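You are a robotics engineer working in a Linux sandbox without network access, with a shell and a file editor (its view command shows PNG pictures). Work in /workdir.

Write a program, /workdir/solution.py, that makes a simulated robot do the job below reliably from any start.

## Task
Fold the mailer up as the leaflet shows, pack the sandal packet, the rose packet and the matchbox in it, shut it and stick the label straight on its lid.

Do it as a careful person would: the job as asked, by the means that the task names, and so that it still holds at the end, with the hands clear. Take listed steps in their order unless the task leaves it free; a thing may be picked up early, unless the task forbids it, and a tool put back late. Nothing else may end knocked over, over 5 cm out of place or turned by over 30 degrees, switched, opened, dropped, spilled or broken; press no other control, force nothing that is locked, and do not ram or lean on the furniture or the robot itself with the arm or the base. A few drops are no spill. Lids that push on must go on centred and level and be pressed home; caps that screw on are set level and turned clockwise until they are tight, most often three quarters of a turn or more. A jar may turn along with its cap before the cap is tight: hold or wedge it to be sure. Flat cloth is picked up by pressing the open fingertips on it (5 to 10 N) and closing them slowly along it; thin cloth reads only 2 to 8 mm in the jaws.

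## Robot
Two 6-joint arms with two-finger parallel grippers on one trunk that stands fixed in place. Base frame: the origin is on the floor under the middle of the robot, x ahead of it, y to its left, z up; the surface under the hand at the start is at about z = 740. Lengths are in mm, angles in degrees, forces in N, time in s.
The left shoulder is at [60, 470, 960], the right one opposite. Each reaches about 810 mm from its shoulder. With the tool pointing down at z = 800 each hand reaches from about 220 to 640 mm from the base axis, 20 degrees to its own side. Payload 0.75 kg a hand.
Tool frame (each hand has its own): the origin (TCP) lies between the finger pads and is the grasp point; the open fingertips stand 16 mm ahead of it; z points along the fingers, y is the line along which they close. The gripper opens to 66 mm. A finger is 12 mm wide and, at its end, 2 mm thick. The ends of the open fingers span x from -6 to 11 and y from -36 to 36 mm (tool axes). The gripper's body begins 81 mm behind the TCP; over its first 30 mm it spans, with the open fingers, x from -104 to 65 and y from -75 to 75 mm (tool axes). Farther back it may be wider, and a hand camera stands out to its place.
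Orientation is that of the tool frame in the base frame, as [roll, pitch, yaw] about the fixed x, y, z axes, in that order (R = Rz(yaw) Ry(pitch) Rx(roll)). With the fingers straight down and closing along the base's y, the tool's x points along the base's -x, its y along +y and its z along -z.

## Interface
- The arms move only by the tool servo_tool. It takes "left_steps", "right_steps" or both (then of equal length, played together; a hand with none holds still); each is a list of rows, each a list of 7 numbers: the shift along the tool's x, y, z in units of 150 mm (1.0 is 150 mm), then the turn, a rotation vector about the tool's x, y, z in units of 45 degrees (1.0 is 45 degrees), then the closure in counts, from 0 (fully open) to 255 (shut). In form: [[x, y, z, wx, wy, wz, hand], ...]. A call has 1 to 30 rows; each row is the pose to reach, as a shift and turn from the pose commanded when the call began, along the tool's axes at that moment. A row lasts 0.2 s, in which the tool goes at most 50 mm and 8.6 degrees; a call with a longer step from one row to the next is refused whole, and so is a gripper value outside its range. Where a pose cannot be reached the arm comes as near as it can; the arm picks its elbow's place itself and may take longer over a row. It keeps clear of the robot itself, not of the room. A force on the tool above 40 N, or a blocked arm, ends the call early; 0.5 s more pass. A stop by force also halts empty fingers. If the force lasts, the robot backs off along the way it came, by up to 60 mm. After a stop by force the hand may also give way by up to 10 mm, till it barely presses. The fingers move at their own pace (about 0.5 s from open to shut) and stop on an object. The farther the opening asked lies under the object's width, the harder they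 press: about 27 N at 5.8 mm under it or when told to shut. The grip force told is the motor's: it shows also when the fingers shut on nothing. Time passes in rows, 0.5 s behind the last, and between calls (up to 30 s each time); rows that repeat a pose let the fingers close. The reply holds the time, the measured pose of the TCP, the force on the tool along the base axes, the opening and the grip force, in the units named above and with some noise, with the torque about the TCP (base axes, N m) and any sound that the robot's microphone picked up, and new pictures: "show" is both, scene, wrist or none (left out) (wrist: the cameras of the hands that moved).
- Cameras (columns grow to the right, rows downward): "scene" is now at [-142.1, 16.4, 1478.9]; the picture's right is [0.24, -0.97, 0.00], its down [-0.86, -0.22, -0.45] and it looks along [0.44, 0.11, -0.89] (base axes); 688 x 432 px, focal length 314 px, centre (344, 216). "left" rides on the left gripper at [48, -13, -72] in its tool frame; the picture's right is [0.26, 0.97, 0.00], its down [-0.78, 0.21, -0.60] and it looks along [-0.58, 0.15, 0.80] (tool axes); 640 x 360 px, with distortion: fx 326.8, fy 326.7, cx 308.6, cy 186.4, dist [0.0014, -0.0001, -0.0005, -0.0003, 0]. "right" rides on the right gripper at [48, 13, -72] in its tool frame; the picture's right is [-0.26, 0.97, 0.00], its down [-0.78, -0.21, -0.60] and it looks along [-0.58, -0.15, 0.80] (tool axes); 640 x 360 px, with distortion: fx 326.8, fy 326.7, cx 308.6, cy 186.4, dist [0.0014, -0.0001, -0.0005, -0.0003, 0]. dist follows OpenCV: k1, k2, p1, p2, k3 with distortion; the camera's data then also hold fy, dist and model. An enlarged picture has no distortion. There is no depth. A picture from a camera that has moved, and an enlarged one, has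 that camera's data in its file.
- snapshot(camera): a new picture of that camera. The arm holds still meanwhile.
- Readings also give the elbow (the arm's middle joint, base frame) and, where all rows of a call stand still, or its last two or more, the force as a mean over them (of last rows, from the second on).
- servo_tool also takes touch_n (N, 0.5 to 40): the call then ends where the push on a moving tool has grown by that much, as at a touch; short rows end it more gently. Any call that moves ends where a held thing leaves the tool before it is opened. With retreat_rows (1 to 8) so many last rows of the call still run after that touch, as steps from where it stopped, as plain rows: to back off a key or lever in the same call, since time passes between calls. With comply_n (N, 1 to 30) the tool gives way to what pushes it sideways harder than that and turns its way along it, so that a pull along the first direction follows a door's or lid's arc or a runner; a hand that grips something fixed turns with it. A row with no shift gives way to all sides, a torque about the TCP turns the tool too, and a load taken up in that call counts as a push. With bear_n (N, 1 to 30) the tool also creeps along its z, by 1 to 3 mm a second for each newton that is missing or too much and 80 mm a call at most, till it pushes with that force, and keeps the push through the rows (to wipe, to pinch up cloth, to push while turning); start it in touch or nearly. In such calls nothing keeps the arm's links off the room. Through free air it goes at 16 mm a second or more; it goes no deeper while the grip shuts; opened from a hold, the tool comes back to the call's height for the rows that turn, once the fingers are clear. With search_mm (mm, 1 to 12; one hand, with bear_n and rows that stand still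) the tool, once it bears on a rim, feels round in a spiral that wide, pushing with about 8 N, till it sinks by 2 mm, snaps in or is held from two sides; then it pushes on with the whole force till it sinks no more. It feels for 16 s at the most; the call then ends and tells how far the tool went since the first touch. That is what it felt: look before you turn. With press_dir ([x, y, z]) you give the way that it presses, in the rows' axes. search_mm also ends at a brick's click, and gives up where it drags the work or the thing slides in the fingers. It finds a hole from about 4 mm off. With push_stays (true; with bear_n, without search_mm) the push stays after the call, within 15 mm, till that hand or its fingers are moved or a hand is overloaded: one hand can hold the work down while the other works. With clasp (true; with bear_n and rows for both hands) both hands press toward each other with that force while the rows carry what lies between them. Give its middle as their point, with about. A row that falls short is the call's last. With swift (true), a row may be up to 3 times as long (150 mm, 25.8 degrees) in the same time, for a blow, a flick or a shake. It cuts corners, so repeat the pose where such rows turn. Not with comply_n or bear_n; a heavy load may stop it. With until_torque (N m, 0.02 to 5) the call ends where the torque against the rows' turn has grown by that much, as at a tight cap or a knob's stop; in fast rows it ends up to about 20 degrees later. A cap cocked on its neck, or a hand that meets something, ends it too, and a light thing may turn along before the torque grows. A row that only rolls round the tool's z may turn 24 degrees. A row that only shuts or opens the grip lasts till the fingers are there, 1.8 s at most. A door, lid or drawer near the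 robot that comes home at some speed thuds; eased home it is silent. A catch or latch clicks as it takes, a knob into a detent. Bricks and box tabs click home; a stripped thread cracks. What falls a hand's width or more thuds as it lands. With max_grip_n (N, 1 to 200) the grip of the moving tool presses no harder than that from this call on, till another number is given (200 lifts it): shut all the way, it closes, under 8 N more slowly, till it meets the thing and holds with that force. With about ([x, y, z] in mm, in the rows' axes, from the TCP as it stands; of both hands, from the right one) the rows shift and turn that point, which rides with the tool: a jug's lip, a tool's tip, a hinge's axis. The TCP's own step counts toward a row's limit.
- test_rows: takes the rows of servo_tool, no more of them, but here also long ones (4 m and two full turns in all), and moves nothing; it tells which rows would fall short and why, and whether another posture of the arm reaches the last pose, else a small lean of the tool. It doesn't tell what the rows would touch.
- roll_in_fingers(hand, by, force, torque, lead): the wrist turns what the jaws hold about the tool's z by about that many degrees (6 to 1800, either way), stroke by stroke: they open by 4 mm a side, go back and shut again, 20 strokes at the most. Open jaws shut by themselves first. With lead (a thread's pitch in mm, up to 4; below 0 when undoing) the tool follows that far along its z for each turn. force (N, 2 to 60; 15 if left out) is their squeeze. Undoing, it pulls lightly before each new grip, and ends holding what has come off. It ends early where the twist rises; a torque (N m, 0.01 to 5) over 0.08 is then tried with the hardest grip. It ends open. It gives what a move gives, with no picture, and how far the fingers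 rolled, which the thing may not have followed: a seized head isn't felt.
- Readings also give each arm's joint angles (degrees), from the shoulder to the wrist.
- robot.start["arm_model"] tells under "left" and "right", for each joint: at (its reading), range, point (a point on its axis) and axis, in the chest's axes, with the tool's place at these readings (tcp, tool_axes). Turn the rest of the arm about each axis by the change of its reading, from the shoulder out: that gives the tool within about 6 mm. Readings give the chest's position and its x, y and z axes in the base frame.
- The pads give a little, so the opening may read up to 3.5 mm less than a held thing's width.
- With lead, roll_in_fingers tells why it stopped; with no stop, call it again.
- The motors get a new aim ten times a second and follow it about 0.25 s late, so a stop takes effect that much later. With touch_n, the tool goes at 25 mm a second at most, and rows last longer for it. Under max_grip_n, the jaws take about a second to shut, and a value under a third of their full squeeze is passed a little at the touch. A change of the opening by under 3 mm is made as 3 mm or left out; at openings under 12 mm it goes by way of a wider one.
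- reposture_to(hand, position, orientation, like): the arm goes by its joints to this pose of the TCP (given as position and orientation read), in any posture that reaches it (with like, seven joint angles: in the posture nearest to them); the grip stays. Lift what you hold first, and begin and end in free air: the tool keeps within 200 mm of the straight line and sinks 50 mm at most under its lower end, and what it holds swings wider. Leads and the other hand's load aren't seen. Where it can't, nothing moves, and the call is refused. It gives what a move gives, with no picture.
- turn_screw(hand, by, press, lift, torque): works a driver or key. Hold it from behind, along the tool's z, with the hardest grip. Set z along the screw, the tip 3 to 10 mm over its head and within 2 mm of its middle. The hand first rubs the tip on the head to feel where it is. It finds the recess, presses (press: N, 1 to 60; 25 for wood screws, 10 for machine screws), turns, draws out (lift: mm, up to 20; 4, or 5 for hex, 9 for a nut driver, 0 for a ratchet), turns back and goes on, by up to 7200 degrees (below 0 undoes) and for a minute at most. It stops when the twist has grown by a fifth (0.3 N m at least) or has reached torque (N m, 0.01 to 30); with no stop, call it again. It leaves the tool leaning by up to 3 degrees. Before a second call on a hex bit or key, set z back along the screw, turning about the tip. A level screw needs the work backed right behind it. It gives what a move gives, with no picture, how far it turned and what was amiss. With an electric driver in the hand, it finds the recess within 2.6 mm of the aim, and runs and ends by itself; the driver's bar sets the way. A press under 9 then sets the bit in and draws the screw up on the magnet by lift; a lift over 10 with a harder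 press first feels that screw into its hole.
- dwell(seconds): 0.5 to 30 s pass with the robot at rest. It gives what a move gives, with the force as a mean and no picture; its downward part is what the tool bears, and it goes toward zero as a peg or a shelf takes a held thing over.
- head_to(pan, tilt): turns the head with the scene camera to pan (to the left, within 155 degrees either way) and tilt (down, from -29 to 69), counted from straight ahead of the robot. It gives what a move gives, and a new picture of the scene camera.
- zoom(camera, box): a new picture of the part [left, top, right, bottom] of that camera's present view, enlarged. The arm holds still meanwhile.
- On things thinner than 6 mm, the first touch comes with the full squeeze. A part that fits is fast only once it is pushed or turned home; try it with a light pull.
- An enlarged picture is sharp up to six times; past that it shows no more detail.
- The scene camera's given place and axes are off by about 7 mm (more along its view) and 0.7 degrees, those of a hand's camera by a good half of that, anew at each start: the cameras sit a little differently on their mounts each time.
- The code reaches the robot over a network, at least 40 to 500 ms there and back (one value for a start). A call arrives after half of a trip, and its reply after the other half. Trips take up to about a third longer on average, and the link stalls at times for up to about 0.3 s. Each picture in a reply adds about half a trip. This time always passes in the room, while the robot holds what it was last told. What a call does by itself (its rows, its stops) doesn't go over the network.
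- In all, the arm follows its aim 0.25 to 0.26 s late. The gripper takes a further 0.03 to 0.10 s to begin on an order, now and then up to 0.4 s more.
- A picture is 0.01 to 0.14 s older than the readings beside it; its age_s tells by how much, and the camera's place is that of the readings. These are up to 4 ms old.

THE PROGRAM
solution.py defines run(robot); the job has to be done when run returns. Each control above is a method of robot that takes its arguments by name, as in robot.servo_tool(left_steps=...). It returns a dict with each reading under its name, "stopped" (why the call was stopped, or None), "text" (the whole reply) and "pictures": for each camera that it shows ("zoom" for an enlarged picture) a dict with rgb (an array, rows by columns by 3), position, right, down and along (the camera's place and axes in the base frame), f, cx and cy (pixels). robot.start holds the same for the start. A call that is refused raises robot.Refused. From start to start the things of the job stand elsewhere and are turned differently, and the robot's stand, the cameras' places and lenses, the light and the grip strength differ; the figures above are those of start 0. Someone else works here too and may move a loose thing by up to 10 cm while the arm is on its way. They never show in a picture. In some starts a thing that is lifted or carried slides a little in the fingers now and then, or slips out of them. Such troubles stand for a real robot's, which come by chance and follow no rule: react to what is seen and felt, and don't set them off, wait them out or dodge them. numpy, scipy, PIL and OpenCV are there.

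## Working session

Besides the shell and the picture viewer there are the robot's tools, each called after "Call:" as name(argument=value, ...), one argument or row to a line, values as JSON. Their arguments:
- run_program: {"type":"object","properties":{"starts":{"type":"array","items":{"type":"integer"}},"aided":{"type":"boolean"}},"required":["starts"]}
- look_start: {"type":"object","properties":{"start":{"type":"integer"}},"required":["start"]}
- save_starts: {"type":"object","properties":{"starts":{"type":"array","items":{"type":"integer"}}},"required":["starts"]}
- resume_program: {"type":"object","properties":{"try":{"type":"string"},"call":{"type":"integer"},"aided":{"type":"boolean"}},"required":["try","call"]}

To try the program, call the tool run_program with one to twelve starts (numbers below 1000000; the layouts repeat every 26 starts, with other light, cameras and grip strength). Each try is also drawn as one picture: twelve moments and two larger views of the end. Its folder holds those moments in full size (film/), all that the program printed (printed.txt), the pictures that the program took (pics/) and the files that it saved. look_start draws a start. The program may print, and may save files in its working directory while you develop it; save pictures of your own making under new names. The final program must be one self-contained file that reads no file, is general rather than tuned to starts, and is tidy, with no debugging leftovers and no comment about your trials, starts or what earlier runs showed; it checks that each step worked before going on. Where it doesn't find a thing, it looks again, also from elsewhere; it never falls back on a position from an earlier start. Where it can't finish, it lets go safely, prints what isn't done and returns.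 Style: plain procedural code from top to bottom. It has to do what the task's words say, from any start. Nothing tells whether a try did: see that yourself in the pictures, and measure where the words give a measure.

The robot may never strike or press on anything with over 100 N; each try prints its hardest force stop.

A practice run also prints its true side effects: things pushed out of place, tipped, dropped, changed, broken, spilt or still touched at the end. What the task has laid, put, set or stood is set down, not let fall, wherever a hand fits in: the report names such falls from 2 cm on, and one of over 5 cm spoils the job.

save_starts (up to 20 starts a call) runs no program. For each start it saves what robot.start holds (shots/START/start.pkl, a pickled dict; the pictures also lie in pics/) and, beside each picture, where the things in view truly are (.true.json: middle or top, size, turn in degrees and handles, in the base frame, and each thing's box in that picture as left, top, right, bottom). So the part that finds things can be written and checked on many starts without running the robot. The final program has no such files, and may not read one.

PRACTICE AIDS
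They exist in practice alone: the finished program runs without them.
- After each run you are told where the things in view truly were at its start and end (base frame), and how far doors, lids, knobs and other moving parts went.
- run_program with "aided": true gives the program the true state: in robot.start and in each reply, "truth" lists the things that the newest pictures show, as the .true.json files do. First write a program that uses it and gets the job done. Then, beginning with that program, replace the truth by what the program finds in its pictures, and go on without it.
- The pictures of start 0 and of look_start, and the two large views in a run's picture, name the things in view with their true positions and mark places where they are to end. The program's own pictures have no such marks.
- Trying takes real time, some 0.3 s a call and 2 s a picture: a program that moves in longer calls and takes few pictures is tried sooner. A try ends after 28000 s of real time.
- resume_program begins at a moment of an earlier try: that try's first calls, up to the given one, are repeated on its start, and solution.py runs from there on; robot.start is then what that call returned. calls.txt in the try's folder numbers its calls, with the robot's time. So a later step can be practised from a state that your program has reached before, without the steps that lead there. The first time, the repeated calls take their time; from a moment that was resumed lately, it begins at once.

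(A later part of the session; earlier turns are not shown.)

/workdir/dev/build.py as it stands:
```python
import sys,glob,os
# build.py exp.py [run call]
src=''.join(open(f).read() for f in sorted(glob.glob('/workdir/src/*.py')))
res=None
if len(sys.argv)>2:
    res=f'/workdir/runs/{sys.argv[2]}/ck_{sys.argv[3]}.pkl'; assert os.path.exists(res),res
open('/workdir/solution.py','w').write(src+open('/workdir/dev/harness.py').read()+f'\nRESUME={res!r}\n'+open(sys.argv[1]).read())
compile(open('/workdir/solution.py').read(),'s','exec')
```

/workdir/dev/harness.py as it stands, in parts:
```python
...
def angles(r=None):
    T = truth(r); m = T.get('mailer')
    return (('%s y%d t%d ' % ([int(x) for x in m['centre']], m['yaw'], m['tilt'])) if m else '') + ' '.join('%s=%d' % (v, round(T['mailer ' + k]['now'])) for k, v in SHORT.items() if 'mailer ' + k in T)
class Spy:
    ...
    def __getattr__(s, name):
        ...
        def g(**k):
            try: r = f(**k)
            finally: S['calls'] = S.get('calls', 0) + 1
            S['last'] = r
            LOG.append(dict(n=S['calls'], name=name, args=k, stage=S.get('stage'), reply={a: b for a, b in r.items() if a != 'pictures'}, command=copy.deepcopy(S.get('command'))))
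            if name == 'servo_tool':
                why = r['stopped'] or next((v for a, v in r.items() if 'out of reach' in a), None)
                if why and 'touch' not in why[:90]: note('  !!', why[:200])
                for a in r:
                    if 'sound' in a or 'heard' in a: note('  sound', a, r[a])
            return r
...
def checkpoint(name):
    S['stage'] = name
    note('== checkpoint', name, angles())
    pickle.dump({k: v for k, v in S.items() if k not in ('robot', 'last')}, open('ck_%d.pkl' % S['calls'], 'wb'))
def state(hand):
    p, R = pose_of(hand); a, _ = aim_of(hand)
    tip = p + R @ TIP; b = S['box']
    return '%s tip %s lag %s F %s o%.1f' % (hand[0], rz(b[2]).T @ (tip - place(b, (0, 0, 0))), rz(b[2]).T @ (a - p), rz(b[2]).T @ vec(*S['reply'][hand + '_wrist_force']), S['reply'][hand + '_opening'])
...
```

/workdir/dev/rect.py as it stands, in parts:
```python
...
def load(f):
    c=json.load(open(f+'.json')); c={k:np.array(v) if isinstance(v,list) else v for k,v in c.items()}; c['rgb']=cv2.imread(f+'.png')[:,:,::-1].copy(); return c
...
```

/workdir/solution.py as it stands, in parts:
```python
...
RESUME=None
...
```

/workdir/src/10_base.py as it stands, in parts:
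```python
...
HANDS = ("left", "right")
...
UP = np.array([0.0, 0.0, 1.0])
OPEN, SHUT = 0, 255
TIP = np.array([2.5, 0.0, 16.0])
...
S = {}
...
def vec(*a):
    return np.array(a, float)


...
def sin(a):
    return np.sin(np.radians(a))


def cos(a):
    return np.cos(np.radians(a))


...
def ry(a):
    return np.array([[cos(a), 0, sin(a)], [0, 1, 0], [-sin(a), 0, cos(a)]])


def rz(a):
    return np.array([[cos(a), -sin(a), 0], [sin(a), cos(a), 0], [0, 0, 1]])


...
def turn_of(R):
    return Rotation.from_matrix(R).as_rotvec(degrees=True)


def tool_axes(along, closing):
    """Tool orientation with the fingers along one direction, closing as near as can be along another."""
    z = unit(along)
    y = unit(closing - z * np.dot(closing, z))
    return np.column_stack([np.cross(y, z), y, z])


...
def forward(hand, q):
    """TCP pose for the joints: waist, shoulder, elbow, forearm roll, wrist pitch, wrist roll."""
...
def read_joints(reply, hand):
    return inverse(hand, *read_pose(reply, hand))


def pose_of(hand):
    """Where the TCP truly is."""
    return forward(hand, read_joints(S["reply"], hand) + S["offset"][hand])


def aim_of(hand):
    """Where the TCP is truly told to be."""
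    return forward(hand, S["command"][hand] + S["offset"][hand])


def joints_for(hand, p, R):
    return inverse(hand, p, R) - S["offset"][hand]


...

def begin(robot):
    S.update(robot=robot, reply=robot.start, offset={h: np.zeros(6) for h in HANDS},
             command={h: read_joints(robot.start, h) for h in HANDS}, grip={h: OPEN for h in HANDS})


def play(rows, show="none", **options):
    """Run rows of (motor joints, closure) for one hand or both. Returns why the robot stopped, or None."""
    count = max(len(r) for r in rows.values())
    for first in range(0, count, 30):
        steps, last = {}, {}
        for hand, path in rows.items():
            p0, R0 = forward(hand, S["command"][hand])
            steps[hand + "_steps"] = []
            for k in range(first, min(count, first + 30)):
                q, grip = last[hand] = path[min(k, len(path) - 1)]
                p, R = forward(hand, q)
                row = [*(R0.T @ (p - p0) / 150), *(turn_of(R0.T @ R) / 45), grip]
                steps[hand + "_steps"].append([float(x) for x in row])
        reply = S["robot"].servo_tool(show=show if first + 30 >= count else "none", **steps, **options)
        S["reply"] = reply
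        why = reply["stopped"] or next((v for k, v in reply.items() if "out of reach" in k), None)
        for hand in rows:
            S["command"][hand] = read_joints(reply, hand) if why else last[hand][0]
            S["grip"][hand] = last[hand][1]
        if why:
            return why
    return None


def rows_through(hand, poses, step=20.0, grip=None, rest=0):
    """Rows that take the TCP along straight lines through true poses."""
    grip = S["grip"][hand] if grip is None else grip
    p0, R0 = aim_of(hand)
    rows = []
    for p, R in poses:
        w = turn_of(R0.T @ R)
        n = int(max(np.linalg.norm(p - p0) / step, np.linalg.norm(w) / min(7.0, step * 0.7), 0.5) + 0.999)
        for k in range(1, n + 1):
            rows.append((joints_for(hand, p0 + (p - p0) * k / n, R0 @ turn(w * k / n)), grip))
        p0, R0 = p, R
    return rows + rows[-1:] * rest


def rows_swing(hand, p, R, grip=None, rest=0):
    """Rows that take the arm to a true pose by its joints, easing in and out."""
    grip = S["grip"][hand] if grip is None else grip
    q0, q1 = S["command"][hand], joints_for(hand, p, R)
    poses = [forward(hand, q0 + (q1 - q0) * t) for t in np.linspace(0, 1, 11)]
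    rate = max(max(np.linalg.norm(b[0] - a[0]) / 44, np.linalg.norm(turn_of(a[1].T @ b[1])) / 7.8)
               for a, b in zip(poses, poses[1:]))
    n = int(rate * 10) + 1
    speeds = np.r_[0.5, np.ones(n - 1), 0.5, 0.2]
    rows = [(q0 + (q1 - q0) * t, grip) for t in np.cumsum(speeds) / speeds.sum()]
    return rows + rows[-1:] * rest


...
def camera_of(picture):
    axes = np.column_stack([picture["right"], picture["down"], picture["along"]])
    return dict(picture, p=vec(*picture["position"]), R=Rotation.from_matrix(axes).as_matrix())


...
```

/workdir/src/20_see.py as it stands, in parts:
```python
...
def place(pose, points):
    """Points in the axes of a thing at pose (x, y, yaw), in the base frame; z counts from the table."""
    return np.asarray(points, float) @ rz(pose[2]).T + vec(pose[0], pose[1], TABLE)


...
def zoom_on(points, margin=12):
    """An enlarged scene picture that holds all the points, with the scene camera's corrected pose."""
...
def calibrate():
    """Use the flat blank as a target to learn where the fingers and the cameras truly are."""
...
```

```bash
cd /workdir; cat $(ls -d runs/* | tail -1)/notes.txt
```

```text
[24] calibrated [6, 6] 0.3 [376.3  41.6 -99.7] {'left': array([ 0.1,  0.1, -0.1, -0.4, -1. ,  5.9]), 'right': array([-1.5,  0.2, -0.3,  3.3,  0. , -2.3])}
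[24] cpu 1.96
[24] == checkpoint cal [372, 41, 741] y-100 t0 
[26] l tip [ 1.9  2.8 24.8] lag [-1.9 -2.8 -4.8] F [1.2 1.5 3.6] o0.0
[27] (2, 0, 20) l tip [ 2.  2. 23.] lag [-0. -2. -3.] F [-4.6 -2.8  2.7] o0.0
[28] (4, 0, 20) l tip [ 3.   0.7 21.6] lag [ 1.  -0.7 -1.6] F [-6.1 -5.   3.3] o0.0
[29] (6, 0, 20) l tip [ 5.3  0.3 22. ] lag [ 0.7 -0.4 -2. ] F [-7.2 -6.5  2.6] o0.0
[30] (8, 0, 20) l tip [ 7.2  0.7 22. ] lag [ 0.9 -0.8 -2. ] F [-7.  -6.8  2.9] o0.0
[31] (6, 0, 20) l tip [ 7.3  0.7 22. ] lag [-1.2 -0.8 -2. ] F [-2.1 -1.7  1.3] o0.0
[32] (4, 0, 20) l tip [ 6.4  0.9 21.9] lag [-2.4 -0.9 -1.9] F [3.5 3.2 1.1] o0.0
[33] (2, 0, 20) l tip [ 4.2  0.7 20.2] lag [-2.2 -0.8 -0.3] F [ 5.   3.7 -0.1] o0.0
[34] (0, 0, 20) l tip [ 1.6  0.1 18.6] lag [-1.6 -0.2  1.3] F [ 5.4  5.  -0.7] o0.0
[35] (0, 2, 20) l tip [ 1.1  0.4 18.6] lag [-1.2  1.5  1.3] F [1.1 1.1 1.1] o0.0
[36] (0, 4, 20) l tip [-0.2  2.  18.7] lag [0.1 1.9 1.2] F [-3.7 -5.2  0.5] o0.0
[37] (0, 6, 20) l tip [ 0.2  4.2 20. ] lag [-0.2  1.8  0. ] F [-5.5 -6.4  1.2] o0.0
[38] (0, 4, 20) l tip [ 0.1  4.3 20.1] lag [-0.2 -0.3 -0.1] F [-0.7 -0.5 -0.7] o0.0
[39] (0, 2, 20) l tip [-0.5  3.8 19.5] lag [ 0.5 -1.9  0.4] F [ 4.1  5.5 -1.6] o0.0
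[40] (0, 0, 20) l tip [ 0.3  2.5 19. ] lag [-0.4 -2.6  0.9] F [4.4 5.7 0.4] o0.0
[41] (0, 0, 20) l tip [ 0.3  2.3 18.9] lag [-0.3 -2.4  1. ] F [2.9 4.6 0.1] o0.0
[42] (0, 0, 10) l tip [ 1.6  3.1 16.1] lag [-1.5 -3.  -6.1] F [0.7 3.1 3.3] o0.0
[43] (0, 0, 6) l tip [ 0.8  2.4 11. ] lag [-0.8 -2.4 -5. ] F [-1.3  0.2  3.6] o0.0
[44] (0, 0, 4) l tip [0.5 1.8 8. ] lag [-0.5 -1.8 -4. ] F [-1.5 -1.   4.1] o0.0
[45] (0, 0, 2) l tip [0.7 1.9 6.1] lag [-0.7 -1.9 -4.1] F [-1.3 -1.2  4.3] o0.0
[46] (0, 0, 0) l tip [0.8 2.  4.9] lag [-0.8 -2.  -4.9] F [-1.8 -1.2  5.7] o0.0
[47] (0, 0, -2) l tip [1.3 2.8 4.5] lag [-1.2 -2.7 -6.5] F [-3.3 -3.8  7.9] o0.0
[48] (0, 0, -4) l tip [1.6 3.4 4.8] lag [-1.5 -3.3 -8.8] F [-4.8 -5.2  9.5] o0.0
[49] (0, 0, -7) l tip [2.5 3.9 4.5] lag [ -2.4  -3.7 -11.4] F [-5.6 -5.5 12.5] o0.0
[50] (0, 0, -10) l tip [3.4 4.9 4.4] lag [ -3.2  -4.7 -14.3] F [-7.2 -7.  16.9] o0.0
[51] (0, 0, -14) l tip [5.2 6.7 4.5] lag [ -4.9  -6.4 -18.4] F [-9.  -9.6 20.1] o0.0
[52] (0, 0, -7) l tip [5.2 6.7 4.7] lag [ -4.9  -6.4 -11.6] F [-0.3 -1.5  9.5] o0.0
[53] (0, 0, -3) l tip [4.4 5.9 4.9] lag [-4.1 -5.7 -7.8] F [-0.3  0.4  3.7] o0.0
[54] (0, 0, 0) l tip [3.6 5.1 4.9] lag [-3.5 -4.9 -4.8] F [3.9 3.2 0.9] o0.0
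[55] (0, 0, 3) l tip [2.5 4.  4.8] lag [-2.4 -3.9 -1.8] F [ 3.5  3.6 -1.3] o0.0
[56] (0, 0, 6) l tip [1.8 2.9 5.1] lag [-1.7 -2.9  0.9] F [ 5.5  6.6 -1.9] o0.0
[57] (0, 0, 10) l tip [0.6 1.7 4.9] lag [-0.6 -1.8  5. ] F [ 6.   7.7 -3.9] o0.0
[61] r tip [-2.   2.9 25.7] lag [ 1.9 -2.8 -5.7] F [-1.3  0.6  3.9] o0.0
[62] (2, 0, 20) r tip [ 0.   2.2 23.5] lag [ 2.  -2.1 -3.5] F [-3.1  2.1  1.9] o0.0
[63] (4, 0, 20) r tip [ 3.   1.  19.6] lag [ 1.1 -0.9  0.3] F [-5.1  1.5  0.4] o0.0
[64] (6, 0, 20) r tip [ 5.2 -0.2 16.9] lag [0.9 0.2 3.1] F [-6.5  2.2 -0.9] o0.0
[65] (8, 0, 20) r tip [ 8.4 -1.6 13.3] lag [-0.2  1.5  6.6] F [-10.3   3.3  -2.8] o0.0
[66] (6, 0, 20) r tip [ 8.3 -1.5 13.5] lag [-2.1  1.4  6.4] F [ 2.1 -0.4 -2.3] o0.0
[67] (4, 0, 20) r tip [ 5.4 -0.  16.8] lag [-1.3 -0.1  3.1] F [ 7.9 -2.4  0.2] o0.0
[68] (2, 0, 20) r tip [ 3.1  0.7 19.5] lag [-1.1 -0.8  0.4] F [ 8.9 -4.1  1.3] o0.0
[69] (0, 0, 20) r tip [ 0.8  1.6 21.9] lag [-0.8 -1.6 -1.9] F [10.3 -3.2  2.6] o0.0
[70] (0, 2, 20) r tip [ 0.5  1.5 21.9] lag [-0.5  0.4 -1.9] F [10.6 -4.   2.8] o0.0
[71] (0, 4, 20) r tip [-0.5  2.7 22. ] lag [ 0.5  1.3 -2. ] F [10.5 -4.2  2.6] o0.0
[72] (0, 6, 20) r tip [-0.   6.2 22. ] lag [ 0.1 -0.1 -2. ] F [ 9.5 -3.5  3.1] o0.0
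[73] (0, 4, 20) r tip [-0.4  6.  22.1] lag [ 0.4 -2.  -2.1] F [ 5.6 -2.5  1.3] o0.0
[74] (0, 2, 20) r tip [-0.4  5.  22. ] lag [ 0.4 -3.  -2. ] F [-1.6  0.1  2. ] o0.0
[75] (0, 0, 20) r tip [-1.   3.2 21.4] lag [ 1.  -3.1 -1.4] F [-3.7  2.6  1.6] o0.0
[76] (0, 0, 20) r tip [-0.7  3.  21.2] lag [ 0.8 -3.  -1.2] F [-3.5  1.3  0.7] o0.0
[77] (0, 0, 10) r tip [-2.   3.4 15.5] lag [ 1.9 -3.4 -5.5] F [-0.6  1.6  4.1] o0.0
[78] (0, 0, 6) r tip [-1.6  2.9 11.9] lag [ 1.5 -2.8 -5.9] F [-0.6  0.5  3.1] o0.0
[79] (0, 0, 4) r tip [-1.   2.9  8.6] lag [ 1.  -2.9 -4.6] F [0.9 0.3 4. ] o0.0
[80] (0, 0, 2) r tip [-0.8  2.5  6.6] lag [ 0.8 -2.5 -4.6] F [0.6 0.1 3.7] o0.0
[81] (0, 0, 0) r tip [-0.2  2.5  4.1] lag [ 0.3 -2.4 -4.1] F [ 5.2 -2.1  4.8] o0.0
[82] (0, 0, -2) r tip [-1.1  2.6  4.2] lag [ 1.1 -2.6 -6.2] F [ 4.6 -1.4  6.4] o0.0
[83] (0, 0, -4) r tip [-1.8  2.9  3.9] lag [ 1.7 -2.8 -7.9] F [ 5.8 -1.7  7.7] o0.0
[84] (0, 0, -7) r tip [-3.2  3.4  4. ] lag [  3.1  -3.3 -11. ] F [10.1 -3.5 11. ] o0.0
[85] (0, 0, -10) r tip [-4.6  4.2  4.1] lag [  4.3  -4.  -14. ] F [10.7 -3.8 14.3] o0.0
[86] (0, 0, -14) r tip [-6.   4.7  4. ] lag [  5.7  -4.5 -17.9] F [12.  -3.  16.5] o0.0
[87] (0, 0, -7) r tip [-6.1  4.7  4.1] lag [  5.8  -4.5 -11. ] F [ 4.9 -1.  10.1] o0.0
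[88] (0, 0, -3) r tip [-5.9  4.7  4.3] lag [ 5.6 -4.5 -7.2] F [-1.3  1.2  4.2] o0.0
[89] (0, 0, 0) r tip [-4.5  4.   4.2] lag [ 4.3 -3.8 -4.2] F [-0.2  1.   2.5] o0.0
[90] (0, 0, 3) r tip [-3.4  3.7  4.2] lag [ 3.3 -3.6 -1.2] F [-4.   0.6  1.2] o0.0
[91] (0, 0, 6) r tip [-2.5  3.1  4.2] lag [ 2.5 -3.   1.8] F [-9.8  3.4 -1.7] o0.0
[92] (0, 0, 10) r tip [-0.7  2.1  4.3] lag [ 0.7 -2.1  5.6] F [-10.9   4.   -4.3] o0.0
[95] shot  [374, 41, 741] y-100 t0 
```

```bash
cd /workdir && cat > dev/load.py <<'E'
import glob,pickle,sys
for f in sorted(glob.glob('/workdir/src/*.py')): exec(open(f).read())
np.set_printoptions(precision=2,suppress=True,linewidth=200)
def note(*a): print(*a)
def loadlog(run):
    d=pickle.load(open(f'/workdir/runs/{run}/log.pkl','rb')); S.update(d['S']); return d['log']
def loadpic(run,name):
    import json
    f=f'/workdir/runs/{run}/pics/{name}'; c=json.load(open(f+'.json')); c['rgb']=cv2.imread(f+'.png')[:,:,::-1].copy(); return camera_of(c)
E
python3 - <<'E'
exec(open('dev/load.py').read())
L=loadlog('006_start7')
for h in HANDS:
    prev=None
    for a,b in zip(L,L[1:]):
        if a['name']=='servo_tool' and h+'_steps' in a['args']:
            q=read_joints(a['reply'],h); c=b['command'][h]
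            if prev is not None and (a['n']<45 or 60<a['n']<77): print(h[0],a['n'],'q',np.round(q),'dq',q-prev,'lag',c-q)
            prev=q
E
```

```text
l 5 q [-46.  23.  85.  -1.  67.  45.] dq [-31.27  45.51 -31.7   -0.12 -18.71  58.8 ] lag [-0.01  0.53 -0.65  0.12 -0.04  0.28]
l 6 q [-53.  22.  92.  27.  47.  88.] dq [ -6.92  -1.51   6.73  27.2  -20.37  43.95] lag [-0.05 -1.06  0.55  0.36 -0.52 -0.02]
l 7 q [-39.  21.  94. -34.  62.   1.] dq [ 13.73  -0.06   2.07 -60.7   14.56 -87.18] lag [ 0.19 -0.76  0.41 -0.21 -0.24 -0.21]
l 8 q [-54.  18. 100. -12.  28. -92.] dq [-15.61  -3.48   6.15  21.56 -33.16 -93.6 ] lag [-0.2  -0.91  0.24  0.27 -0.35 -0.44]
l 9 q [-57.  18. 101.  25.  23.  98.] dq [ -3.01  -0.11   0.8   37.67  -5.11 189.96] lag [-0.05 -0.    0.25 -0.27 -0.38  0.63]
l 10 q [-58.  18. 101.  38.  21. 168.] dq [-0.9   0.01  0.21 12.69 -1.97 70.25] lag [-0.18  0.27  0.34  0.51 -0.27 -0.33]
l 11 q [-66.  43.  54.  19.  80. -37.] dq [  -7.38   24.91  -46.41  -19.31   58.54 -205.  ] lag [-0.13  0.43 -0.63 -0.33  0.47 -0.36]
l 12 q [-67.  48.  45.  15.  92. -77.] dq [ -1.56   5.03  -9.54  -3.73  11.77 -39.55] lag [ 0.02  0.25 -0.25 -0.48  0.15 -0.43]
l 13 q [-15. -23. 117.  -0.  86. -15.] dq [ 52.76 -70.55  71.88 -15.04  -5.53  62.11] lag [-0.07 -0.22  0.08  0.22  0.09 -0.08]
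l 25 q [-53.  26.  97.   0.  31.  -6.] dq [-38.93  49.07 -19.32   0.37 -54.91   8.89] lag [-0.22  0.37 -0.28  0.25 -0.55 -0.28]
l 26 q [-54.  36.  98.   0.  20.  -6.] dq [ -0.15   9.66   0.74   0.17 -11.11  -0.27] lag [-0.07  0.24  0.68  0.08 -0.67 -0.01]
l 27 q [-54.  36.  98.   0.  20.  -6.] dq [-0.07  0.22 -0.04  0.04  0.03 -0.11] lag [-0.18  0.21  0.34  0.31 -0.5  -0.31]
l 28 q [-54.  36.  98.   0.  20.  -6.] dq [-0.18  0.17 -0.02  0.07 -0.05 -0.14] lag [-0.19  0.23 -0.02  0.49 -0.25 -0.59]
l 29 q [-54.  37.  98.   1.  20.  -7.] dq [-0.24  0.13 -0.38  0.29  0.25 -0.49] lag [-0.14  0.28 -0.03  0.45 -0.3  -0.49]
l 30 q [-54.  37.  97.   1.  21.  -7.] dq [-0.13  0.22 -0.44  0.16  0.23 -0.27] lag [-0.19  0.26  0.02  0.53 -0.32 -0.62]
l 31 q [-54.  37.  97.   1.  21.  -7.] dq [-0.01  0.01 -0.02  0.01  0.01 -0.01] lag [ 0.    0.06  0.43  0.28 -0.54 -0.21]
l 32 q [-54.  37.  97.   1.  20.  -7.] dq [ 0.11 -0.05  0.13 -0.26 -0.08  0.43] lag [ 0.08 -0.08  0.69  0.29 -0.66 -0.24]
l 33 q [-54.  37.  98.   0.  20.  -6.] dq [ 0.2   0.03  0.28 -0.3  -0.12  0.45] lag [ 0.07 -0.3   0.79  0.33 -0.74 -0.28]
l 34 q [-54.  37.  98.   0.  20.  -6.] dq [ 0.14 -0.04  0.43  0.06 -0.18  0.06] lag [ 0.11 -0.44  0.74  0.01 -0.76  0.07]
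l 35 q [-54.  37.  98.   0.  20.  -6.] dq [ 0.07 -0.01  0.02 -0.09 -0.01  0.15] lag [ 0.22 -0.24  0.32 -0.15 -0.54  0.32]
l 36 q [-53.  37.  98.  -0.  20.  -5.] dq [ 0.28  0.02 -0.07 -0.47  0.05  0.79] lag [ 0.12 -0.07 -0.01  0.08 -0.38 -0.08]
l 37 q [-53.  37.  98.  -0.  20.  -5.] dq [ 0.15  0.03 -0.31 -0.13  0.08  0.26] lag [ 0.15  0.1  -0.1  -0.03 -0.25  0.05]
l 38 q [-53.  37.  98.  -0.  20.  -5.] dq [ 0.01 -0.01 -0.02 -0.01  0.02  0.02] lag [-0.04 -0.09  0.32  0.22 -0.48 -0.36]
l 39 q [-53.  37.  98.  -0.  20.  -5.] dq [ 0.03 -0.01  0.12 -0.11 -0.02 -0.05] lag [-0.25 -0.27  0.59  0.57 -0.67 -0.7 ]
l 40 q [-53.  37.  98.  -0.  20.  -5.] dq [-0.19  0.02  0.1   0.24 -0.12 -0.39] lag [-0.24 -0.48  0.89  0.59 -0.76 -0.7 ]
l 41 q [-53.  37.  98.  -0.  20.  -5.] dq [-0.01 -0.01  0.05  0.02 -0.04 -0.03] lag [-0.23 -0.47  0.84  0.57 -0.71 -0.68]
l 42 q [-54.  37.  98.  -0.  19.  -5.] dq [-0.06  0.4   0.24  0.11 -1.34 -0.21] lag [-0.16  0.47  0.53  0.47 -0.64 -0.46]
l 43 q [-54.  38.  98.   0.  18.  -6.] dq [-0.03  0.6   0.04  0.29 -0.44 -0.31] lag [-0.14  0.41  0.45  0.18 -0.71 -0.15]
l 44 q [-54.  38.  98.   0.  18.  -6.] dq [-0.01  0.37 -0.03 -0.04 -0.14  0.02] lag [-0.12  0.32  0.45  0.22 -0.82 -0.17]
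r 14 q [ 50.  35.  64.   0.  76. -44.] dq [ 35.89  57.88 -52.53  -0.06 -10.22 -58.25] lag [ 0.05  0.31 -0.15  0.09 -0.4  -0.22]
r 15 q [ 57.  33.  74. -24.  53. -93.] dq [  6.05  -2.47   9.54 -24.41 -22.86 -48.58] lag [ 0.16 -1.36  0.36 -0.14 -0.26 -0.22]
r 16 q [45. 32. 76. 32. 67.  5.] dq [-11.88  -0.31   2.36  56.11  13.63  97.11] lag [-0.28 -1.28  0.62  0.4  -0.29 -0.23]
r 17 q [58. 29. 83. 11. 35. 94.] dq [ 13.51  -3.86   7.   -21.09 -31.67  89.31] lag [ 0.3  -1.34  0.57 -0.14 -0.75  0.35]
r 18 q [ 61.  23.  94. -23.  26. -95.] dq [   3.12   -5.55   10.99  -33.81   -9.26 -188.63] lag [ 0.24 -1.29  0.53 -0.46 -0.55  0.37]
r 19 q [  63.   21.   99.  -37.   22. -169.] dq [  1.36  -2.37   4.5  -14.58  -3.73 -73.91] lag [ 0.09 -1.1   0.37  0.57 -0.42 -0.52]
r 20 q [ 70.  43.  54. -18.  80.  37.] dq [  7.43  22.32 -44.5   19.42  58.18 205.77] lag [ 0.16  0.06  0.14  0.09 -0.15  0.25]
r 21 q [ 72.  48.  45. -15.  92.  77.] dq [ 1.6   4.75 -9.01  3.36 11.54 39.92] lag [ 0.01 -0.15  0.51  0.39 -0.39  0.23]
r 22 q [ 14. -23. 117.   1.  86.  14.] dq [-57.28 -70.39  71.65  15.23  -5.76 -62.65] lag [ 0.23 -0.23  0.03 -0.51  0.23  0.27]
r 61 q [60. 46. 77. -4. 30.  3.] dq [ 0.04  7.88  1.23 -0.4  -9.91  0.29] lag [ 0.07  0.24  0.71  0.66 -0.72 -0.58]
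r 62 q [60. 46. 78. -4. 30.  3.] dq [-0.   -0.03  0.5  -0.03 -0.26  0.03] lag [-0.02 -0.04  0.85  0.77 -0.78 -0.76]
r 63 q [60. 46. 78. -4. 29.  3.] dq [ 0.    0.01  0.75 -0.07 -0.46  0.08] lag [-0.1  -0.35  0.74  0.92 -0.65 -0.98]
r 64 q [60. 46. 79. -4. 29.  3.] dq [ 0.04  0.02  0.49 -0.07 -0.2   0.1 ] lag [-0.23 -0.68  0.88  1.07 -0.77 -1.23]
r 65 q [60. 46. 80. -3. 29.  1.] dq [-0.24 -0.02  0.76  1.44 -0.39 -1.92] lag [-0.08 -0.96  0.74 -0.28 -0.7   0.54]
r 66 q [60. 46. 80. -3. 29.  1.] dq [-0.   -0.   -0.04  0.01  0.05 -0.01] lag [ 0.01 -0.65  0.16 -0.38 -0.42  0.7 ]
r 67 q [59. 46. 79. -3. 29.  1.] dq [-0.03 -0.01 -0.62 -0.03  0.23  0.09] lag [ 0.13 -0.34  0.15 -0.43 -0.33  0.77]
r 68 q [59. 46. 78. -3. 29.  1.] dq [ 0.01  0.01 -0.58  0.03  0.37 -0.02] lag [ 0.2  -0.04  0.1  -0.54 -0.38  0.93]
r 69 q [59. 46. 78. -3. 30.  1.] dq [-0.02  0.07 -0.61  0.17  0.34 -0.08] lag [ 0.31  0.19  0.08 -0.79 -0.39  1.16]
r 70 q [60. 46. 78. -3. 30.  1.] dq [ 0.04  0.04 -0.09 -0.14  0.04  0.07] lag [ 0.06  0.28 -0.1  -0.45 -0.3   0.74]
r 71 q [59. 46. 77. -2. 30.  1.] dq [-0.1   0.22 -0.46  0.2   0.24 -0.35] lag [-0.05  0.19  0.1  -0.46 -0.41  0.74]
r 72 q [59. 47. 77. -3. 30.  1.] dq [-0.22  0.11 -0.21 -0.58  0.    0.49] lag [-0.04  0.21  0.05  0.3  -0.27 -0.09]
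r 73 q [59. 47. 77. -3. 30.  1.] dq [-0.03  0.04 -0.08  0.35  0.04 -0.24] lag [ 0.2   0.04  0.39 -0.23 -0.45  0.49]
r 74 q [59. 47. 77. -3. 30.  1.] dq [ 0.13 -0.06  0.12 -0.21 -0.05  0.38] lag [ 0.28 -0.03  0.54 -0.21 -0.53  0.46]
r 75 q [60. 47. 77. -3. 30.  2.] dq [ 0.22  0.05  0.03 -0.2  -0.07  0.37] lag [ 0.28 -0.21  0.77 -0.2  -0.59  0.45]
r 76 q [60. 47. 77. -3. 30.  2.] dq [ 0.05  0.01 -0.01 -0.24  0.11  0.24] lag [ 0.23 -0.22  0.79  0.04 -0.7   0.2 ]
```

```bash
cd /workdir
python3 - <<'E'
import re
s=open('/workdir/src/10_base.py').read()
s=s.replace('''S = {}
''','''LAG_MIDDLE = np.array([0.0, -0.45, 0.25, 0.0, -0.3, 0.0])
LAG_SWING = np.array([0.17, 0.68, 0.45, 0.25, 0.25, 0.3])

S = {}
''')
s=s.replace('''    return forward(hand, S["command"][hand] + S["offset"][hand])
''','''    return forward(hand, S["aim"][hand] + S["offset"][hand])
''')
a=s.index('def begin(robot)'); b=s.index('def rows_through')
s=s[:a]+'''def begin(robot):
    S.update(robot=robot, reply=robot.start, offset={h: np.zeros(6) for h in HANDS}, grip={h: OPEN for h in HANDS},
             command={}, aim={}, heading={})
    for hand in HANDS:
        take_reading_as_aim(hand)


def take_reading_as_aim(hand):
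    S["command"][hand] = S["aim"][hand] = read_joints(S["reply"], hand)
    S["heading"][hand] = np.zeros(6)


def led(hand, path):
    """Rows with each joint's command set ahead of its aim by what friction and weight hold it back."""
    q0, heading, out = S["aim"][hand], S["heading"][hand], []
    for q, grip in path:
        heading = np.clip(heading + (q - q0) / 0.12, -1, 1)
        out.append((q + LAG_MIDDLE + LAG_SWING * heading, grip, q, heading))
        q0 = q
    return out


def play(rows, show="none", **options):
    """Run rows of (joint aims, closure) for one hand or both. Returns why the robot stopped, or None."""
    rows = {hand: led(hand, path) for hand, path in rows.items()}
    count = max(len(r) for r in rows.values())
    for first in range(0, count, 30):
        steps, last = {}, {}
        for hand, path in rows.items():
            p0, R0 = forward(hand, S["command"][hand])
            steps[hand + "_steps"] = []
            for k in range(first, min(count, first + 30)):
                last[hand] = path[min(k, len(path) - 1)]
                p, R = forward(hand, last[hand][0])
                row = [*(R0.T @ (p - p0) / 150), *(turn_of(R0.T @ R) / 45), last[hand][1]]
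                steps[hand + "_steps"].append([float(x) for x in row])
        reply = S["robot"].servo_tool(show=show if first + 30 >= count else "none", **steps, **options)
        S["reply"] = reply
        why = reply["stopped"] or next((v for k, v in reply.items() if "out of reach" in k), None)
        for hand in rows:
            S["command"][hand], S["grip"][hand], S["aim"][hand], S["heading"][hand] = last[hand]
            if why:
                take_reading_as_aim(hand)
        if why:
            return why
    return None


'''+s[b:]
s=s.replace('q0, q1 = S["command"][hand], joints_for','q0, q1 = S["aim"][hand], joints_for')
s=s.replace('np.linalg.norm(b[0] - a[0]) / 44, np.linalg.norm(turn_of(a[1].T @ b[1])) / 7.8','np.linalg.norm(b[0] - a[0]) / 42, np.linalg.norm(turn_of(a[1].T @ b[1])) / 7.2')
s=s.replace('min(7.0, step * 0.7)','min(5.5, step * 0.7)')
open('/workdir/src/10_base.py','w').write(s)
s=open('/workdir/dev/harness.py').read()
s=s.replace("command=copy.deepcopy(S.get('command'))","command=copy.deepcopy(S.get('command')), aim=copy.deepcopy(S.get('aim'))")
s=s.replace("""def state(hand):
    p, R = pose_of(hand); a, _ = aim_of(hand)
    tip = p + R @ TIP; b""","""def state(hand, pt=None):
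    p, R = pose_of(hand); a, _ = aim_of(hand)
    tip = p + R @ (TIP if pt is None else pt); b""")
open('/workdir/dev/harness.py','w').write(s)
E
cat > dev/e2.py <<'E'
def B(*p): return place(S['box'],p)
def Bd(*d): return rz(S['box'][2])@vec(*d)
def lowest(R,opening,sides=(1,-1)):
    pts=[vec(x,s*(opening/2+t),16) for x in (-2.3,7.6) for t in (0,2.0) for s in sides]
    return min(pts,key=lambda p:(R@p)[2])
def experiment():
    if not RESUME:
        calibrate()
        checkpoint('cal')
    h='left'
    R=tool_axes(Bd(.7,-.1,-1),Bd(0,1,0)); 
    R=min((R,R@rz(180)),key=lambda R:abs(joints_for(h,B(-50,20,20),R)[5]))
    pt=lowest(R,0); P=lambda x,y,z:(B(x,y,z)-R@pt,R)
    play({h:rows_swing(h,*P(-55,30,100),SHUT)})
    play({h:rows_through(h,[P(-55,30,15)],rest=2)}); note(state(h,pt))
    play({h:rows_through(h,[P(-55,30,-10)],step=5,rest=2)}); note(state(h,pt))
    h='right'
    R=tool_axes(Bd(-.45,.2,-1),Bd(0,1,.2)); 
    R=min((R,R@rz(180)),key=lambda R:abs(joints_for(h,B(50,-100,20),R)[5]))
    s=-np.sign(R[:,1]@Bd(0,1,0)); pt=lowest(R,66,(s,))*vec(1,0,1)+vec(0,s*33,0); P=lambda x,y,z:(B(x,y,z)-R@pt,R)
    play({h:rows_swing(h,*P(55,-108,100),OPEN)})
    play({h:rows_through(h,[P(55,-108,15)],rest=2)}); note(state(h,pt))
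    play({h:rows_through(h,[P(55,-108,-2)],step=4,rest=2)}); note(state(h,pt))
    def close(tag):
        zoom_on([B(x,y,z) for x in (0,90) for y in (-110,-30) for z in (0,50)]); note(tag,angles())
    close('down')
    checkpoint('down')
    for y in (-103,-100,-98,-96):
        play({h:rows_through(h,[P(55,y,-1.5)],step=2,rest=2)}); note(y,state(h,pt),angles())
    close('edge')
    for a in (5,10,20,30,45,60,75,90):
        play({h:rows_through(h,[P(55,-51-(48*cos(a)-3-a/30),48*sin(a)-1-a/7)],step=3,rest=1)}); note(a,state(h,pt),angles())
        if a in (10,30,60): close(a)
    close('up')
    checkpoint('up')
    for y in (-48,-38,-28,-18,-8):
        z=30 if y<-30 else 22 if y<-20 else 14
        play({h:rows_through(h,[P(55,y,z)],step=4,rest=2)}); close('pushed'); note(state(h,pt))
        play({h:rows_through(h,[P(55,-70,30),P(55,-100,40)],step=6,rest=2)}); close('released')
    S['robot'].dwell(seconds=20); close('later')
E
python3 dev/build.py dev/e2.py
```

```text
(no output)
```

Call:
run_program(
  starts=[7],
  aided=true,
)

```text
start 7: the program ran to its end; ended at 192 s after 70 calls; force stops 0; side effects: order is still touched; picture: runs/007_start7/film.png
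truly, at the start (base frame, mm): mailer middle [372.0, 41.0, 741.0], turned -100.0 degrees; sandal packet middle [483.0, -224.0, 751.0], turned -105.0 degrees; mailer inside top [376.0, 40.0, 742.0], turned -100.0 degrees; rose packet middle [542.0, -129.0, 751.0], turned 152.0 degrees; matchbox middle [354.0, -236.0, 748.0], turned 0.0 degrees; label middle [436.0, 347.0, 815.0], turned -108.0 degrees; mailer left front ear middle [317.0, 157.0, 741.0], turned to -0.0 degrees (shut 90.0, open 0.0); mailer left outer wall middle [391.0, 149.0, 741.0], turned to -0.0 degrees (shut 90.0, open 0.0); mailer front wall middle [299.0, 53.0, 741.0], turned to 0.0 degrees (shut 90.0, open 0.0); mailer left wall top middle [395.0, 175.0, 741.0], turned to -0.0 degrees (shut 90.0, open 0.0); mailer left inner wall middle [399.0, 201.0, 741.0], turned to 0.0 degrees (shut 90.0, open 0.0); mailer right inner wall middle [345.0, -119.0, 741.0], turned to 0.0 degrees (shut 90.0, open 0.0); mailer left back ear middle [462.0, 133.0, 741.0], turned to 0.0 degrees (shut 90.0, open 0.0); mailer right wall top middle [350.0, -93.0, 741.0], turned to -0.0 degrees (shut 90.0, open 0.0); mailer back wall middle [446.0, 28.0, 741.0], turned to -0.0 degrees (shut 90.0, open 0.0); mailer right outer wall middle [354.0, -67.0, 741.0], turned to -0.0 degrees (shut 90.0, open 0.0)
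truly, at the end (base frame, mm): mailer middle [377.0, 35.0, 741.0], turned -99.0 degrees; sandal packet middle [483.0, -224.0, 751.0], turned -105.0 degrees; mailer inside top [381.0, 34.0, 742.0], turned -99.0 degrees; rose packet middle [545.0, -132.0, 751.0], turned 148.0 degrees; matchbox middle [354.0, -236.0, 748.0], turned 0.0 degrees; label middle [436.0, 347.0, 815.0], turned -108.0 degrees; mailer left outer wall middle [395.0, 144.0, 741.0], turned to 0.0 degrees (shut 90.0, open 0.0); mailer left back ear middle [467.0, 127.0, 741.0], turned to 0.0 degrees (shut 90.0, open 0.0); mailer back wall middle [451.0, 23.0, 741.0], turned to 0.0 degrees (shut 90.0, open 0.0); mailer left wall top middle [399.0, 170.0, 741.0], turned to -0.0 degrees (shut 90.0, open 0.0); mailer front wall middle [303.0, 47.0, 741.0], turned to 0.0 degrees (shut 90.0, open 0.0); mailer right front ear middle [287.0, -57.0, 741.0], turned to 0.0 degrees (shut 90.0, open 0.0); mailer left inner wall middle [404.0, 195.0, 741.0], turned to -0.0 degrees (shut 90.0, open 0.0); mailer left front ear middle [322.0, 151.0, 741.0], turned to 0.0 degrees (shut 90.0, open 0.0); mailer right outer wall middle [359.0, -73.0, 741.0], turned to -0.0 degrees (shut 90.0, open 0.0); mailer left lid wing middle [541.0, 104.0, 741.0], turned to 0.0 degrees (shut 90.0, open 0.0)
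truly, parts that move: mailer left front ear turns from 90 (shut) to 0 (open) degrees: -0 at the start, -0 to -0 on the way, 0 at the end; mailer left outer wall turns from 90 (shut) to 0 (open) degrees: -0 at the start, -0 to -0 on the way, 0 at the end; mailer front wall turns from 90 (shut) to 0 (open) degrees: 0 at the start, 0 to 0.1 on the way, 0 at the end; mailer left wall top turns from 90 (shut) to 0 (open) degrees: -0 at the start, -0 to -0 on the way, -0 at the end; mailer left inner wall turns from 90 (shut) to 0 (open) degrees: 0 at the start, 0 to 0 on the way, -0 at the end; mailer right inner wall turns from 90 (shut) to 0 (open) degrees: 0 at the start, 0 to 0 on the way, 0 at the end; mailer left back ear turns from 90 (shut) to 0 (open) degrees: 0 at the start, 0 to 0 on the way, 0 at the end; mailer right wall top turns from 90 (shut) to 0 (open) degrees: -0 at the start, -0 to -0 on the way, -0 at the end
```

```bash
cd /workdir; cat $(ls -d runs/* | tail -1)/notes.txt
```

```text
[24] calibrated [6, 6] 0.31 [376.2  41.6 -99.7] {'left': array([ 0.1,  0.1, -0.1, -0.4, -0.9,  5.9]), 'right': array([-1.5,  0.2, -0.3,  3.3, -0. , -2.3])}
[24] == checkpoint cal [372, 41, 741] y-100 t0 
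[26] l tip [-52.9  30.2  15.8] lag [-2.1 -0.1 -0.8] F [-4.  -7.8  3.8] o0.0
[27] l tip [-49.8  33.3   1.7] lag [ -5.   -3.1 -11.5] F [-6.5 -8.1 14.9] o0.0
[29] r tip [  55.7 -108.4   15.7] lag [-0.6  0.6 -0.9] F [-1.2  0.4  5. ] o66.1
[30] r tip [  56.6 -109.5    0.5] lag [-1.3  1.6 -2.6] F [11.7 -3.5 10. ] o66.1
[31] down [376, 37, 741] y-99 t0 F=0 B=0 eLF=0 eRF=0 eLB=0 oL=0 oR=0 tL=0 tR=0 iL=0
[31] == checkpoint down [376, 37, 741] y-99 t0 F=0 B=0 eLF=0 eRF=0 eLB=0 oL=0 oR=0 tL=0 tR=0 iL=0
[32] -103 r tip [  54.3 -105.3    0.4] lag [ 0.8  2.4 -2. ] F [ 8.  -3.1  5.2] o66.1 [376, 37, 741] y-99 t0 F=0 B=0 eLF=0 eRF=0 eLB=0 oL=0 oR=0 tL=0 tR=0 iL=0
[33] -100 r tip [  53.7 -104.1    0.4] lag [ 1.4  4.1 -1.9] F [ 9.3 -3.6  7.7] o66.1 [376, 36, 741] y-99 t0 F=0 B=0 eLF=0 eRF=0 eLB=0 oL=0 oR=0 tL=0 tR=0 iL=0
[34] -98 r tip [  53.2 -102.7    0.6] lag [ 2.1  4.8 -2.2] F [ 8.7 -3.4  4.8] o66.1 [376, 36, 741] y-99 t0 F=0 B=0 eLF=0 eRF=0 eLB=0 oL=0 oR=0 tL=0 tR=0 iL=0
[35] -96 r tip [  53.1 -101.8    0.7] lag [ 2.2  5.9 -2.2] F [ 7.8 -2.9  4.2] o66.1 [376, 36, 741] y-99 t0 F=0 B=0 eLF=0 eRF=0 eLB=0 oL=0 oR=0 tL=0 tR=0 iL=0
[36] edge [376, 36, 741] y-99 t0 F=0 B=0 eLF=0 eRF=0 eLB=0 oL=0 oR=0 tL=0 tR=0 iL=0
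[37] 5 r tip [ 55.6 -94.9   2.2] lag [-0.5 -0.7  0.2] F [-2.7  1.  -7.3] o66.1 [376, 36, 741] y-99 t0 F=0 B=0 eLF=0 eRF=0 eLB=0 oL=0 oR=0 tL=0 tR=0 iL=0
[38] 10 r tip [ 55.5 -93.9   5.7] lag [-0.4 -1.   0.2] F [-2.   0.2 -7.6] o66.1 [376, 36, 741] y-99 t0 F=0 B=0 eLF=0 eRF=0 eLB=0 oL=0 oR=0 tL=0 tR=0 iL=0
[39] 10 [376, 36, 741] y-99 t0 F=0 B=0 eLF=0 eRF=0 eLB=0 oL=0 oR=0 tL=0 tR=0 iL=0
[40] 20 r tip [ 55.4 -91.7  11.9] lag [-0.3 -0.8  0.7] F [-0.3 -0.7 -7.2] o66.1 [376, 36, 741] y-99 t0 F=0 B=0 eLF=0 eRF=0 eLB=0 oL=0 oR=0 tL=0 tR=0 iL=0
[41] 30 r tip [ 55.1 -88.7  17.9] lag [0.  0.1 0.9] F [-0.5  0.  -7.1] o66.1 [376, 36, 741] y-99 t0 F=0 B=0 eLF=0 eRF=0 eLB=0 oL=0 oR=0 tL=0 tR=0 iL=0
[42] 30 [376, 36, 741] y-99 t0 F=0 B=0 eLF=0 eRF=0 eLB=0 oL=0 oR=0 tL=0 tR=0 iL=0
[43] 45 r tip [ 55.  -80.   25.6] lag [ 0.1 -0.5  1. ] F [-0.6 -1.2 -6.6] o66.1 [376, 36, 741] y-99 t0 F=0 B=0 eLF=0 eRF=0 eLB=0 oL=0 oR=0 tL=0 tR=0 iL=0
[44] 60 r tip [ 55.3 -70.   31.5] lag [-0.2 -0.2  0.6] F [-0.7 -0.  -6.8] o66.1 [376, 36, 741] y-99 t0 F=0 B=0 eLF=0 eRF=0 eLB=0 oL=0 oR=0 tL=0 tR=0 iL=0
[45] 60 [376, 36, 741] y-99 t0 F=0 B=0 eLF=0 eRF=0 eLB=0 oL=0 oR=0 tL=0 tR=0 iL=0
[46] 75 r tip [ 54.2 -57.3  35.8] lag [ 0.8 -0.6 -1.2] F [ 7.9 -3.8  2.5] o66.1 [376, 36, 741] y-99 t0 F=0 B=0 eLF=0 eRF=0 eLB=0 oL=0 oR=0 tL=0 tR=0 iL=0
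[47] 90 r tip [ 54.9 -44.5  35.7] lag [ 0.1 -0.4 -1.6] F [ 9.6 -3.8  2.2] o66.1 [376, 36, 741] y-99 t0 F=0 B=0 eLF=0 eRF=0 eLB=0 oL=0 oR=0 tL=0 tR=0 iL=0
[48] up [376, 36, 741] y-99 t0 F=0 B=0 eLF=0 eRF=0 eLB=0 oL=0 oR=0 tL=0 tR=0 iL=0
[48] == checkpoint up [376, 36, 741] y-99 t0 F=0 B=0 eLF=0 eRF=0 eLB=0 oL=0 oR=0 tL=0 tR=0 iL=0
[50] pushed [376, 36, 741] y-99 t0 F=0 B=0 eLF=0 eRF=0 eLB=0 oL=0 oR=0 tL=0 tR=0 iL=0
[50] r tip [ 55.6 -46.9  30.8] lag [-0.6 -1.  -1. ] F [-1.4  0.8  3. ] o66.1
[52] released [377, 36, 741] y-99 t0 F=0 B=0 eLF=0 eRF=0 eLB=0 oL=0 oR=0 tL=0 iL=0 wL=0
[54] pushed [377, 36, 741] y-99 t0 F=0 B=0 eLF=0 eRF=0 eLB=0 oL=0 oR=0 tL=0 tR=0 iL=0
[54] r tip [ 54.8 -38.3  30.5] lag [ 0.2  0.4 -0.6] F [ 8.2 -3.3  2.5] o66.1
[56] released [377, 36, 741] y-99 t0 F=0 B=0 eLF=0 eRF=0 eLB=0 oL=0 oR=0 tL=0 iL=0 wL=0
[58] pushed [377, 36, 741] y-99 t0 F=0 B=0 eRF=0 eLB=0 eRB=0 oL=0 oR=0 tL=0 tR=0 iL=0
[58] r tip [ 55.2 -27.5  22.7] lag [-0.1 -0.5 -0.7] F [ 9.1 -3.5  2.2] o66.1
[60] released [377, 35, 741] y-99 t0 F=0 B=0 eLF=0 eRF=0 eLB=0 oL=0 oR=0 tL=0 iL=0 wL=0
[62] pushed [377, 35, 741] y-99 t0 F=0 B=0 eRF=0 eLB=0 eRB=0 oL=0 oR=0 tL=0 tR=0 iL=0
[62] r tip [ 55.  -17.7  14.5] lag [ 0.2 -0.3 -0.6] F [ 9.6 -4.7  2.3] o66.1
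[64] released [377, 35, 741] y-99 t0 F=0 B=0 eLF=0 eRF=0 eLB=0 oL=0 oR=0 tL=0 iL=0 wL=0
[66] pushed [377, 35, 741] y-99 t0 F=0 B=0 eRF=0 eLB=0 eRB=0 oL=0 oR=0 tL=0 tR=0 iL=0
[66] r tip [54.7 -7.5 15.4] lag [ 0.3 -0.4 -1.5] F [ 8.9 -4.4  1.7] o66.1
[68] released [377, 35, 741] y-99 t0 F=0 B=0 eLF=0 eRF=0 eLB=0 oL=0 oR=0 tL=0 iL=0 wL=0
[70] later [377, 35, 741] y-99 t0 F=0 B=0 eLF=0 eRF=0 eLB=0 oL=0 oR=0 tL=0 iL=0 wL=0
```

```bash
cd /workdir && python3 - <<'E'
exec(open('dev/load.py').read())
def jac(h,q):
    p,R=forward(h,q); J=np.zeros((6,6))
    for j in range(6):
        d=np.zeros(6); d[j]=.01; p2,R2=forward(h,q+d); J[:3,j]=(p2-p)/1000/np.radians(.01); J[3:,j]=turn_of(R2@R.T)/.01
    return J
def grav(h,q):
    out=[]
    for j in range(6):
        def hts(q):
            w=rz(q[0]); e=w@ry(q[1]+11.31)@UP*305.9; f=(w@ry(q[1]+q[2]-90))[:,0]*300; p,R=forward(h,q)
            return vec(e[2],f[2],R[2,2]*200,R[2,0]*200)/1000
        d=np.zeros(6); d[j]=.01; out.append((hts(q+d)-hts(q))/np.radians(.01))
    return np.array(out)
for h in HANDS:
    T=[];LG=[];G=[]
    for run in ('006_start7','007_start7'):
        L=loadlog(run)
        for a,b in zip(L,L[1:]):
            if a['name']=='servo_tool':
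                r=a['reply'];q=read_joints(r,h); c=b['command'][h]
                F=r.get(h+'_mean force',r[h+'_wrist_force'])
                if np.abs(c-q).max()<3: T.append(jac(h,q).T@np.r_[F,r[h+'_ft_torque']]); LG.append(c-q); G.append(grav(h,q))
    T=np.array(T);LG=np.array(LG);G=np.array(G)
    for j in range(6):
        A=np.c_[LG[:,j],np.ones(len(T)),G[:,j][:,np.abs(G[:,j]).max(0)>.01]]
        x=np.linalg.lstsq(A,-T[:,j],rcond=None)[0]
        print(h,j,'K Nm/deg',x,'rms',np.std(A@x+T[:,j]).round(2),np.std(T[:,j]).round(2))
E
```

```text
left 0 K Nm/deg [ 0.02 -0.01] rms 0.31 0.31
left 1 K Nm/deg [ 2.01 15.4   8.94 48.47  8.16 -6.8 ] rms 0.77 2.37
left 2 K Nm/deg [  4.07  -5.96 -22.93   1.32   0.17] rms 1.06 1.46
left 3 K Nm/deg [-0.04  0.03 -3.25 -0.15] rms 0.15 0.2
left 4 K Nm/deg [ 1.28 -0.25 -7.09  2.12] rms 0.88 1.17
left 5 K Nm/deg [-0.   -0.    0.28] rms 0.04 0.04
right 0 K Nm/deg [ 0.41 -0.09] rms 0.31 0.33
right 1 K Nm/deg [  1.94  -9.66   0.1  -28.32 -31.06   5.78] rms 0.97 1.55
right 2 K Nm/deg [  3.66  -5.17 -20.89   8.36  -1.07] rms 1.25 1.73
right 3 K Nm/deg [ 0.01 -0.01  0.06 -0.  ] rms 0.06 0.06
right 4 K Nm/deg [ 1.18  0.88 -2.22 -4.16] rms 1.02 1.08
right 5 K Nm/deg [-0.   -0.01  0.09] rms 0.04 0.04
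```

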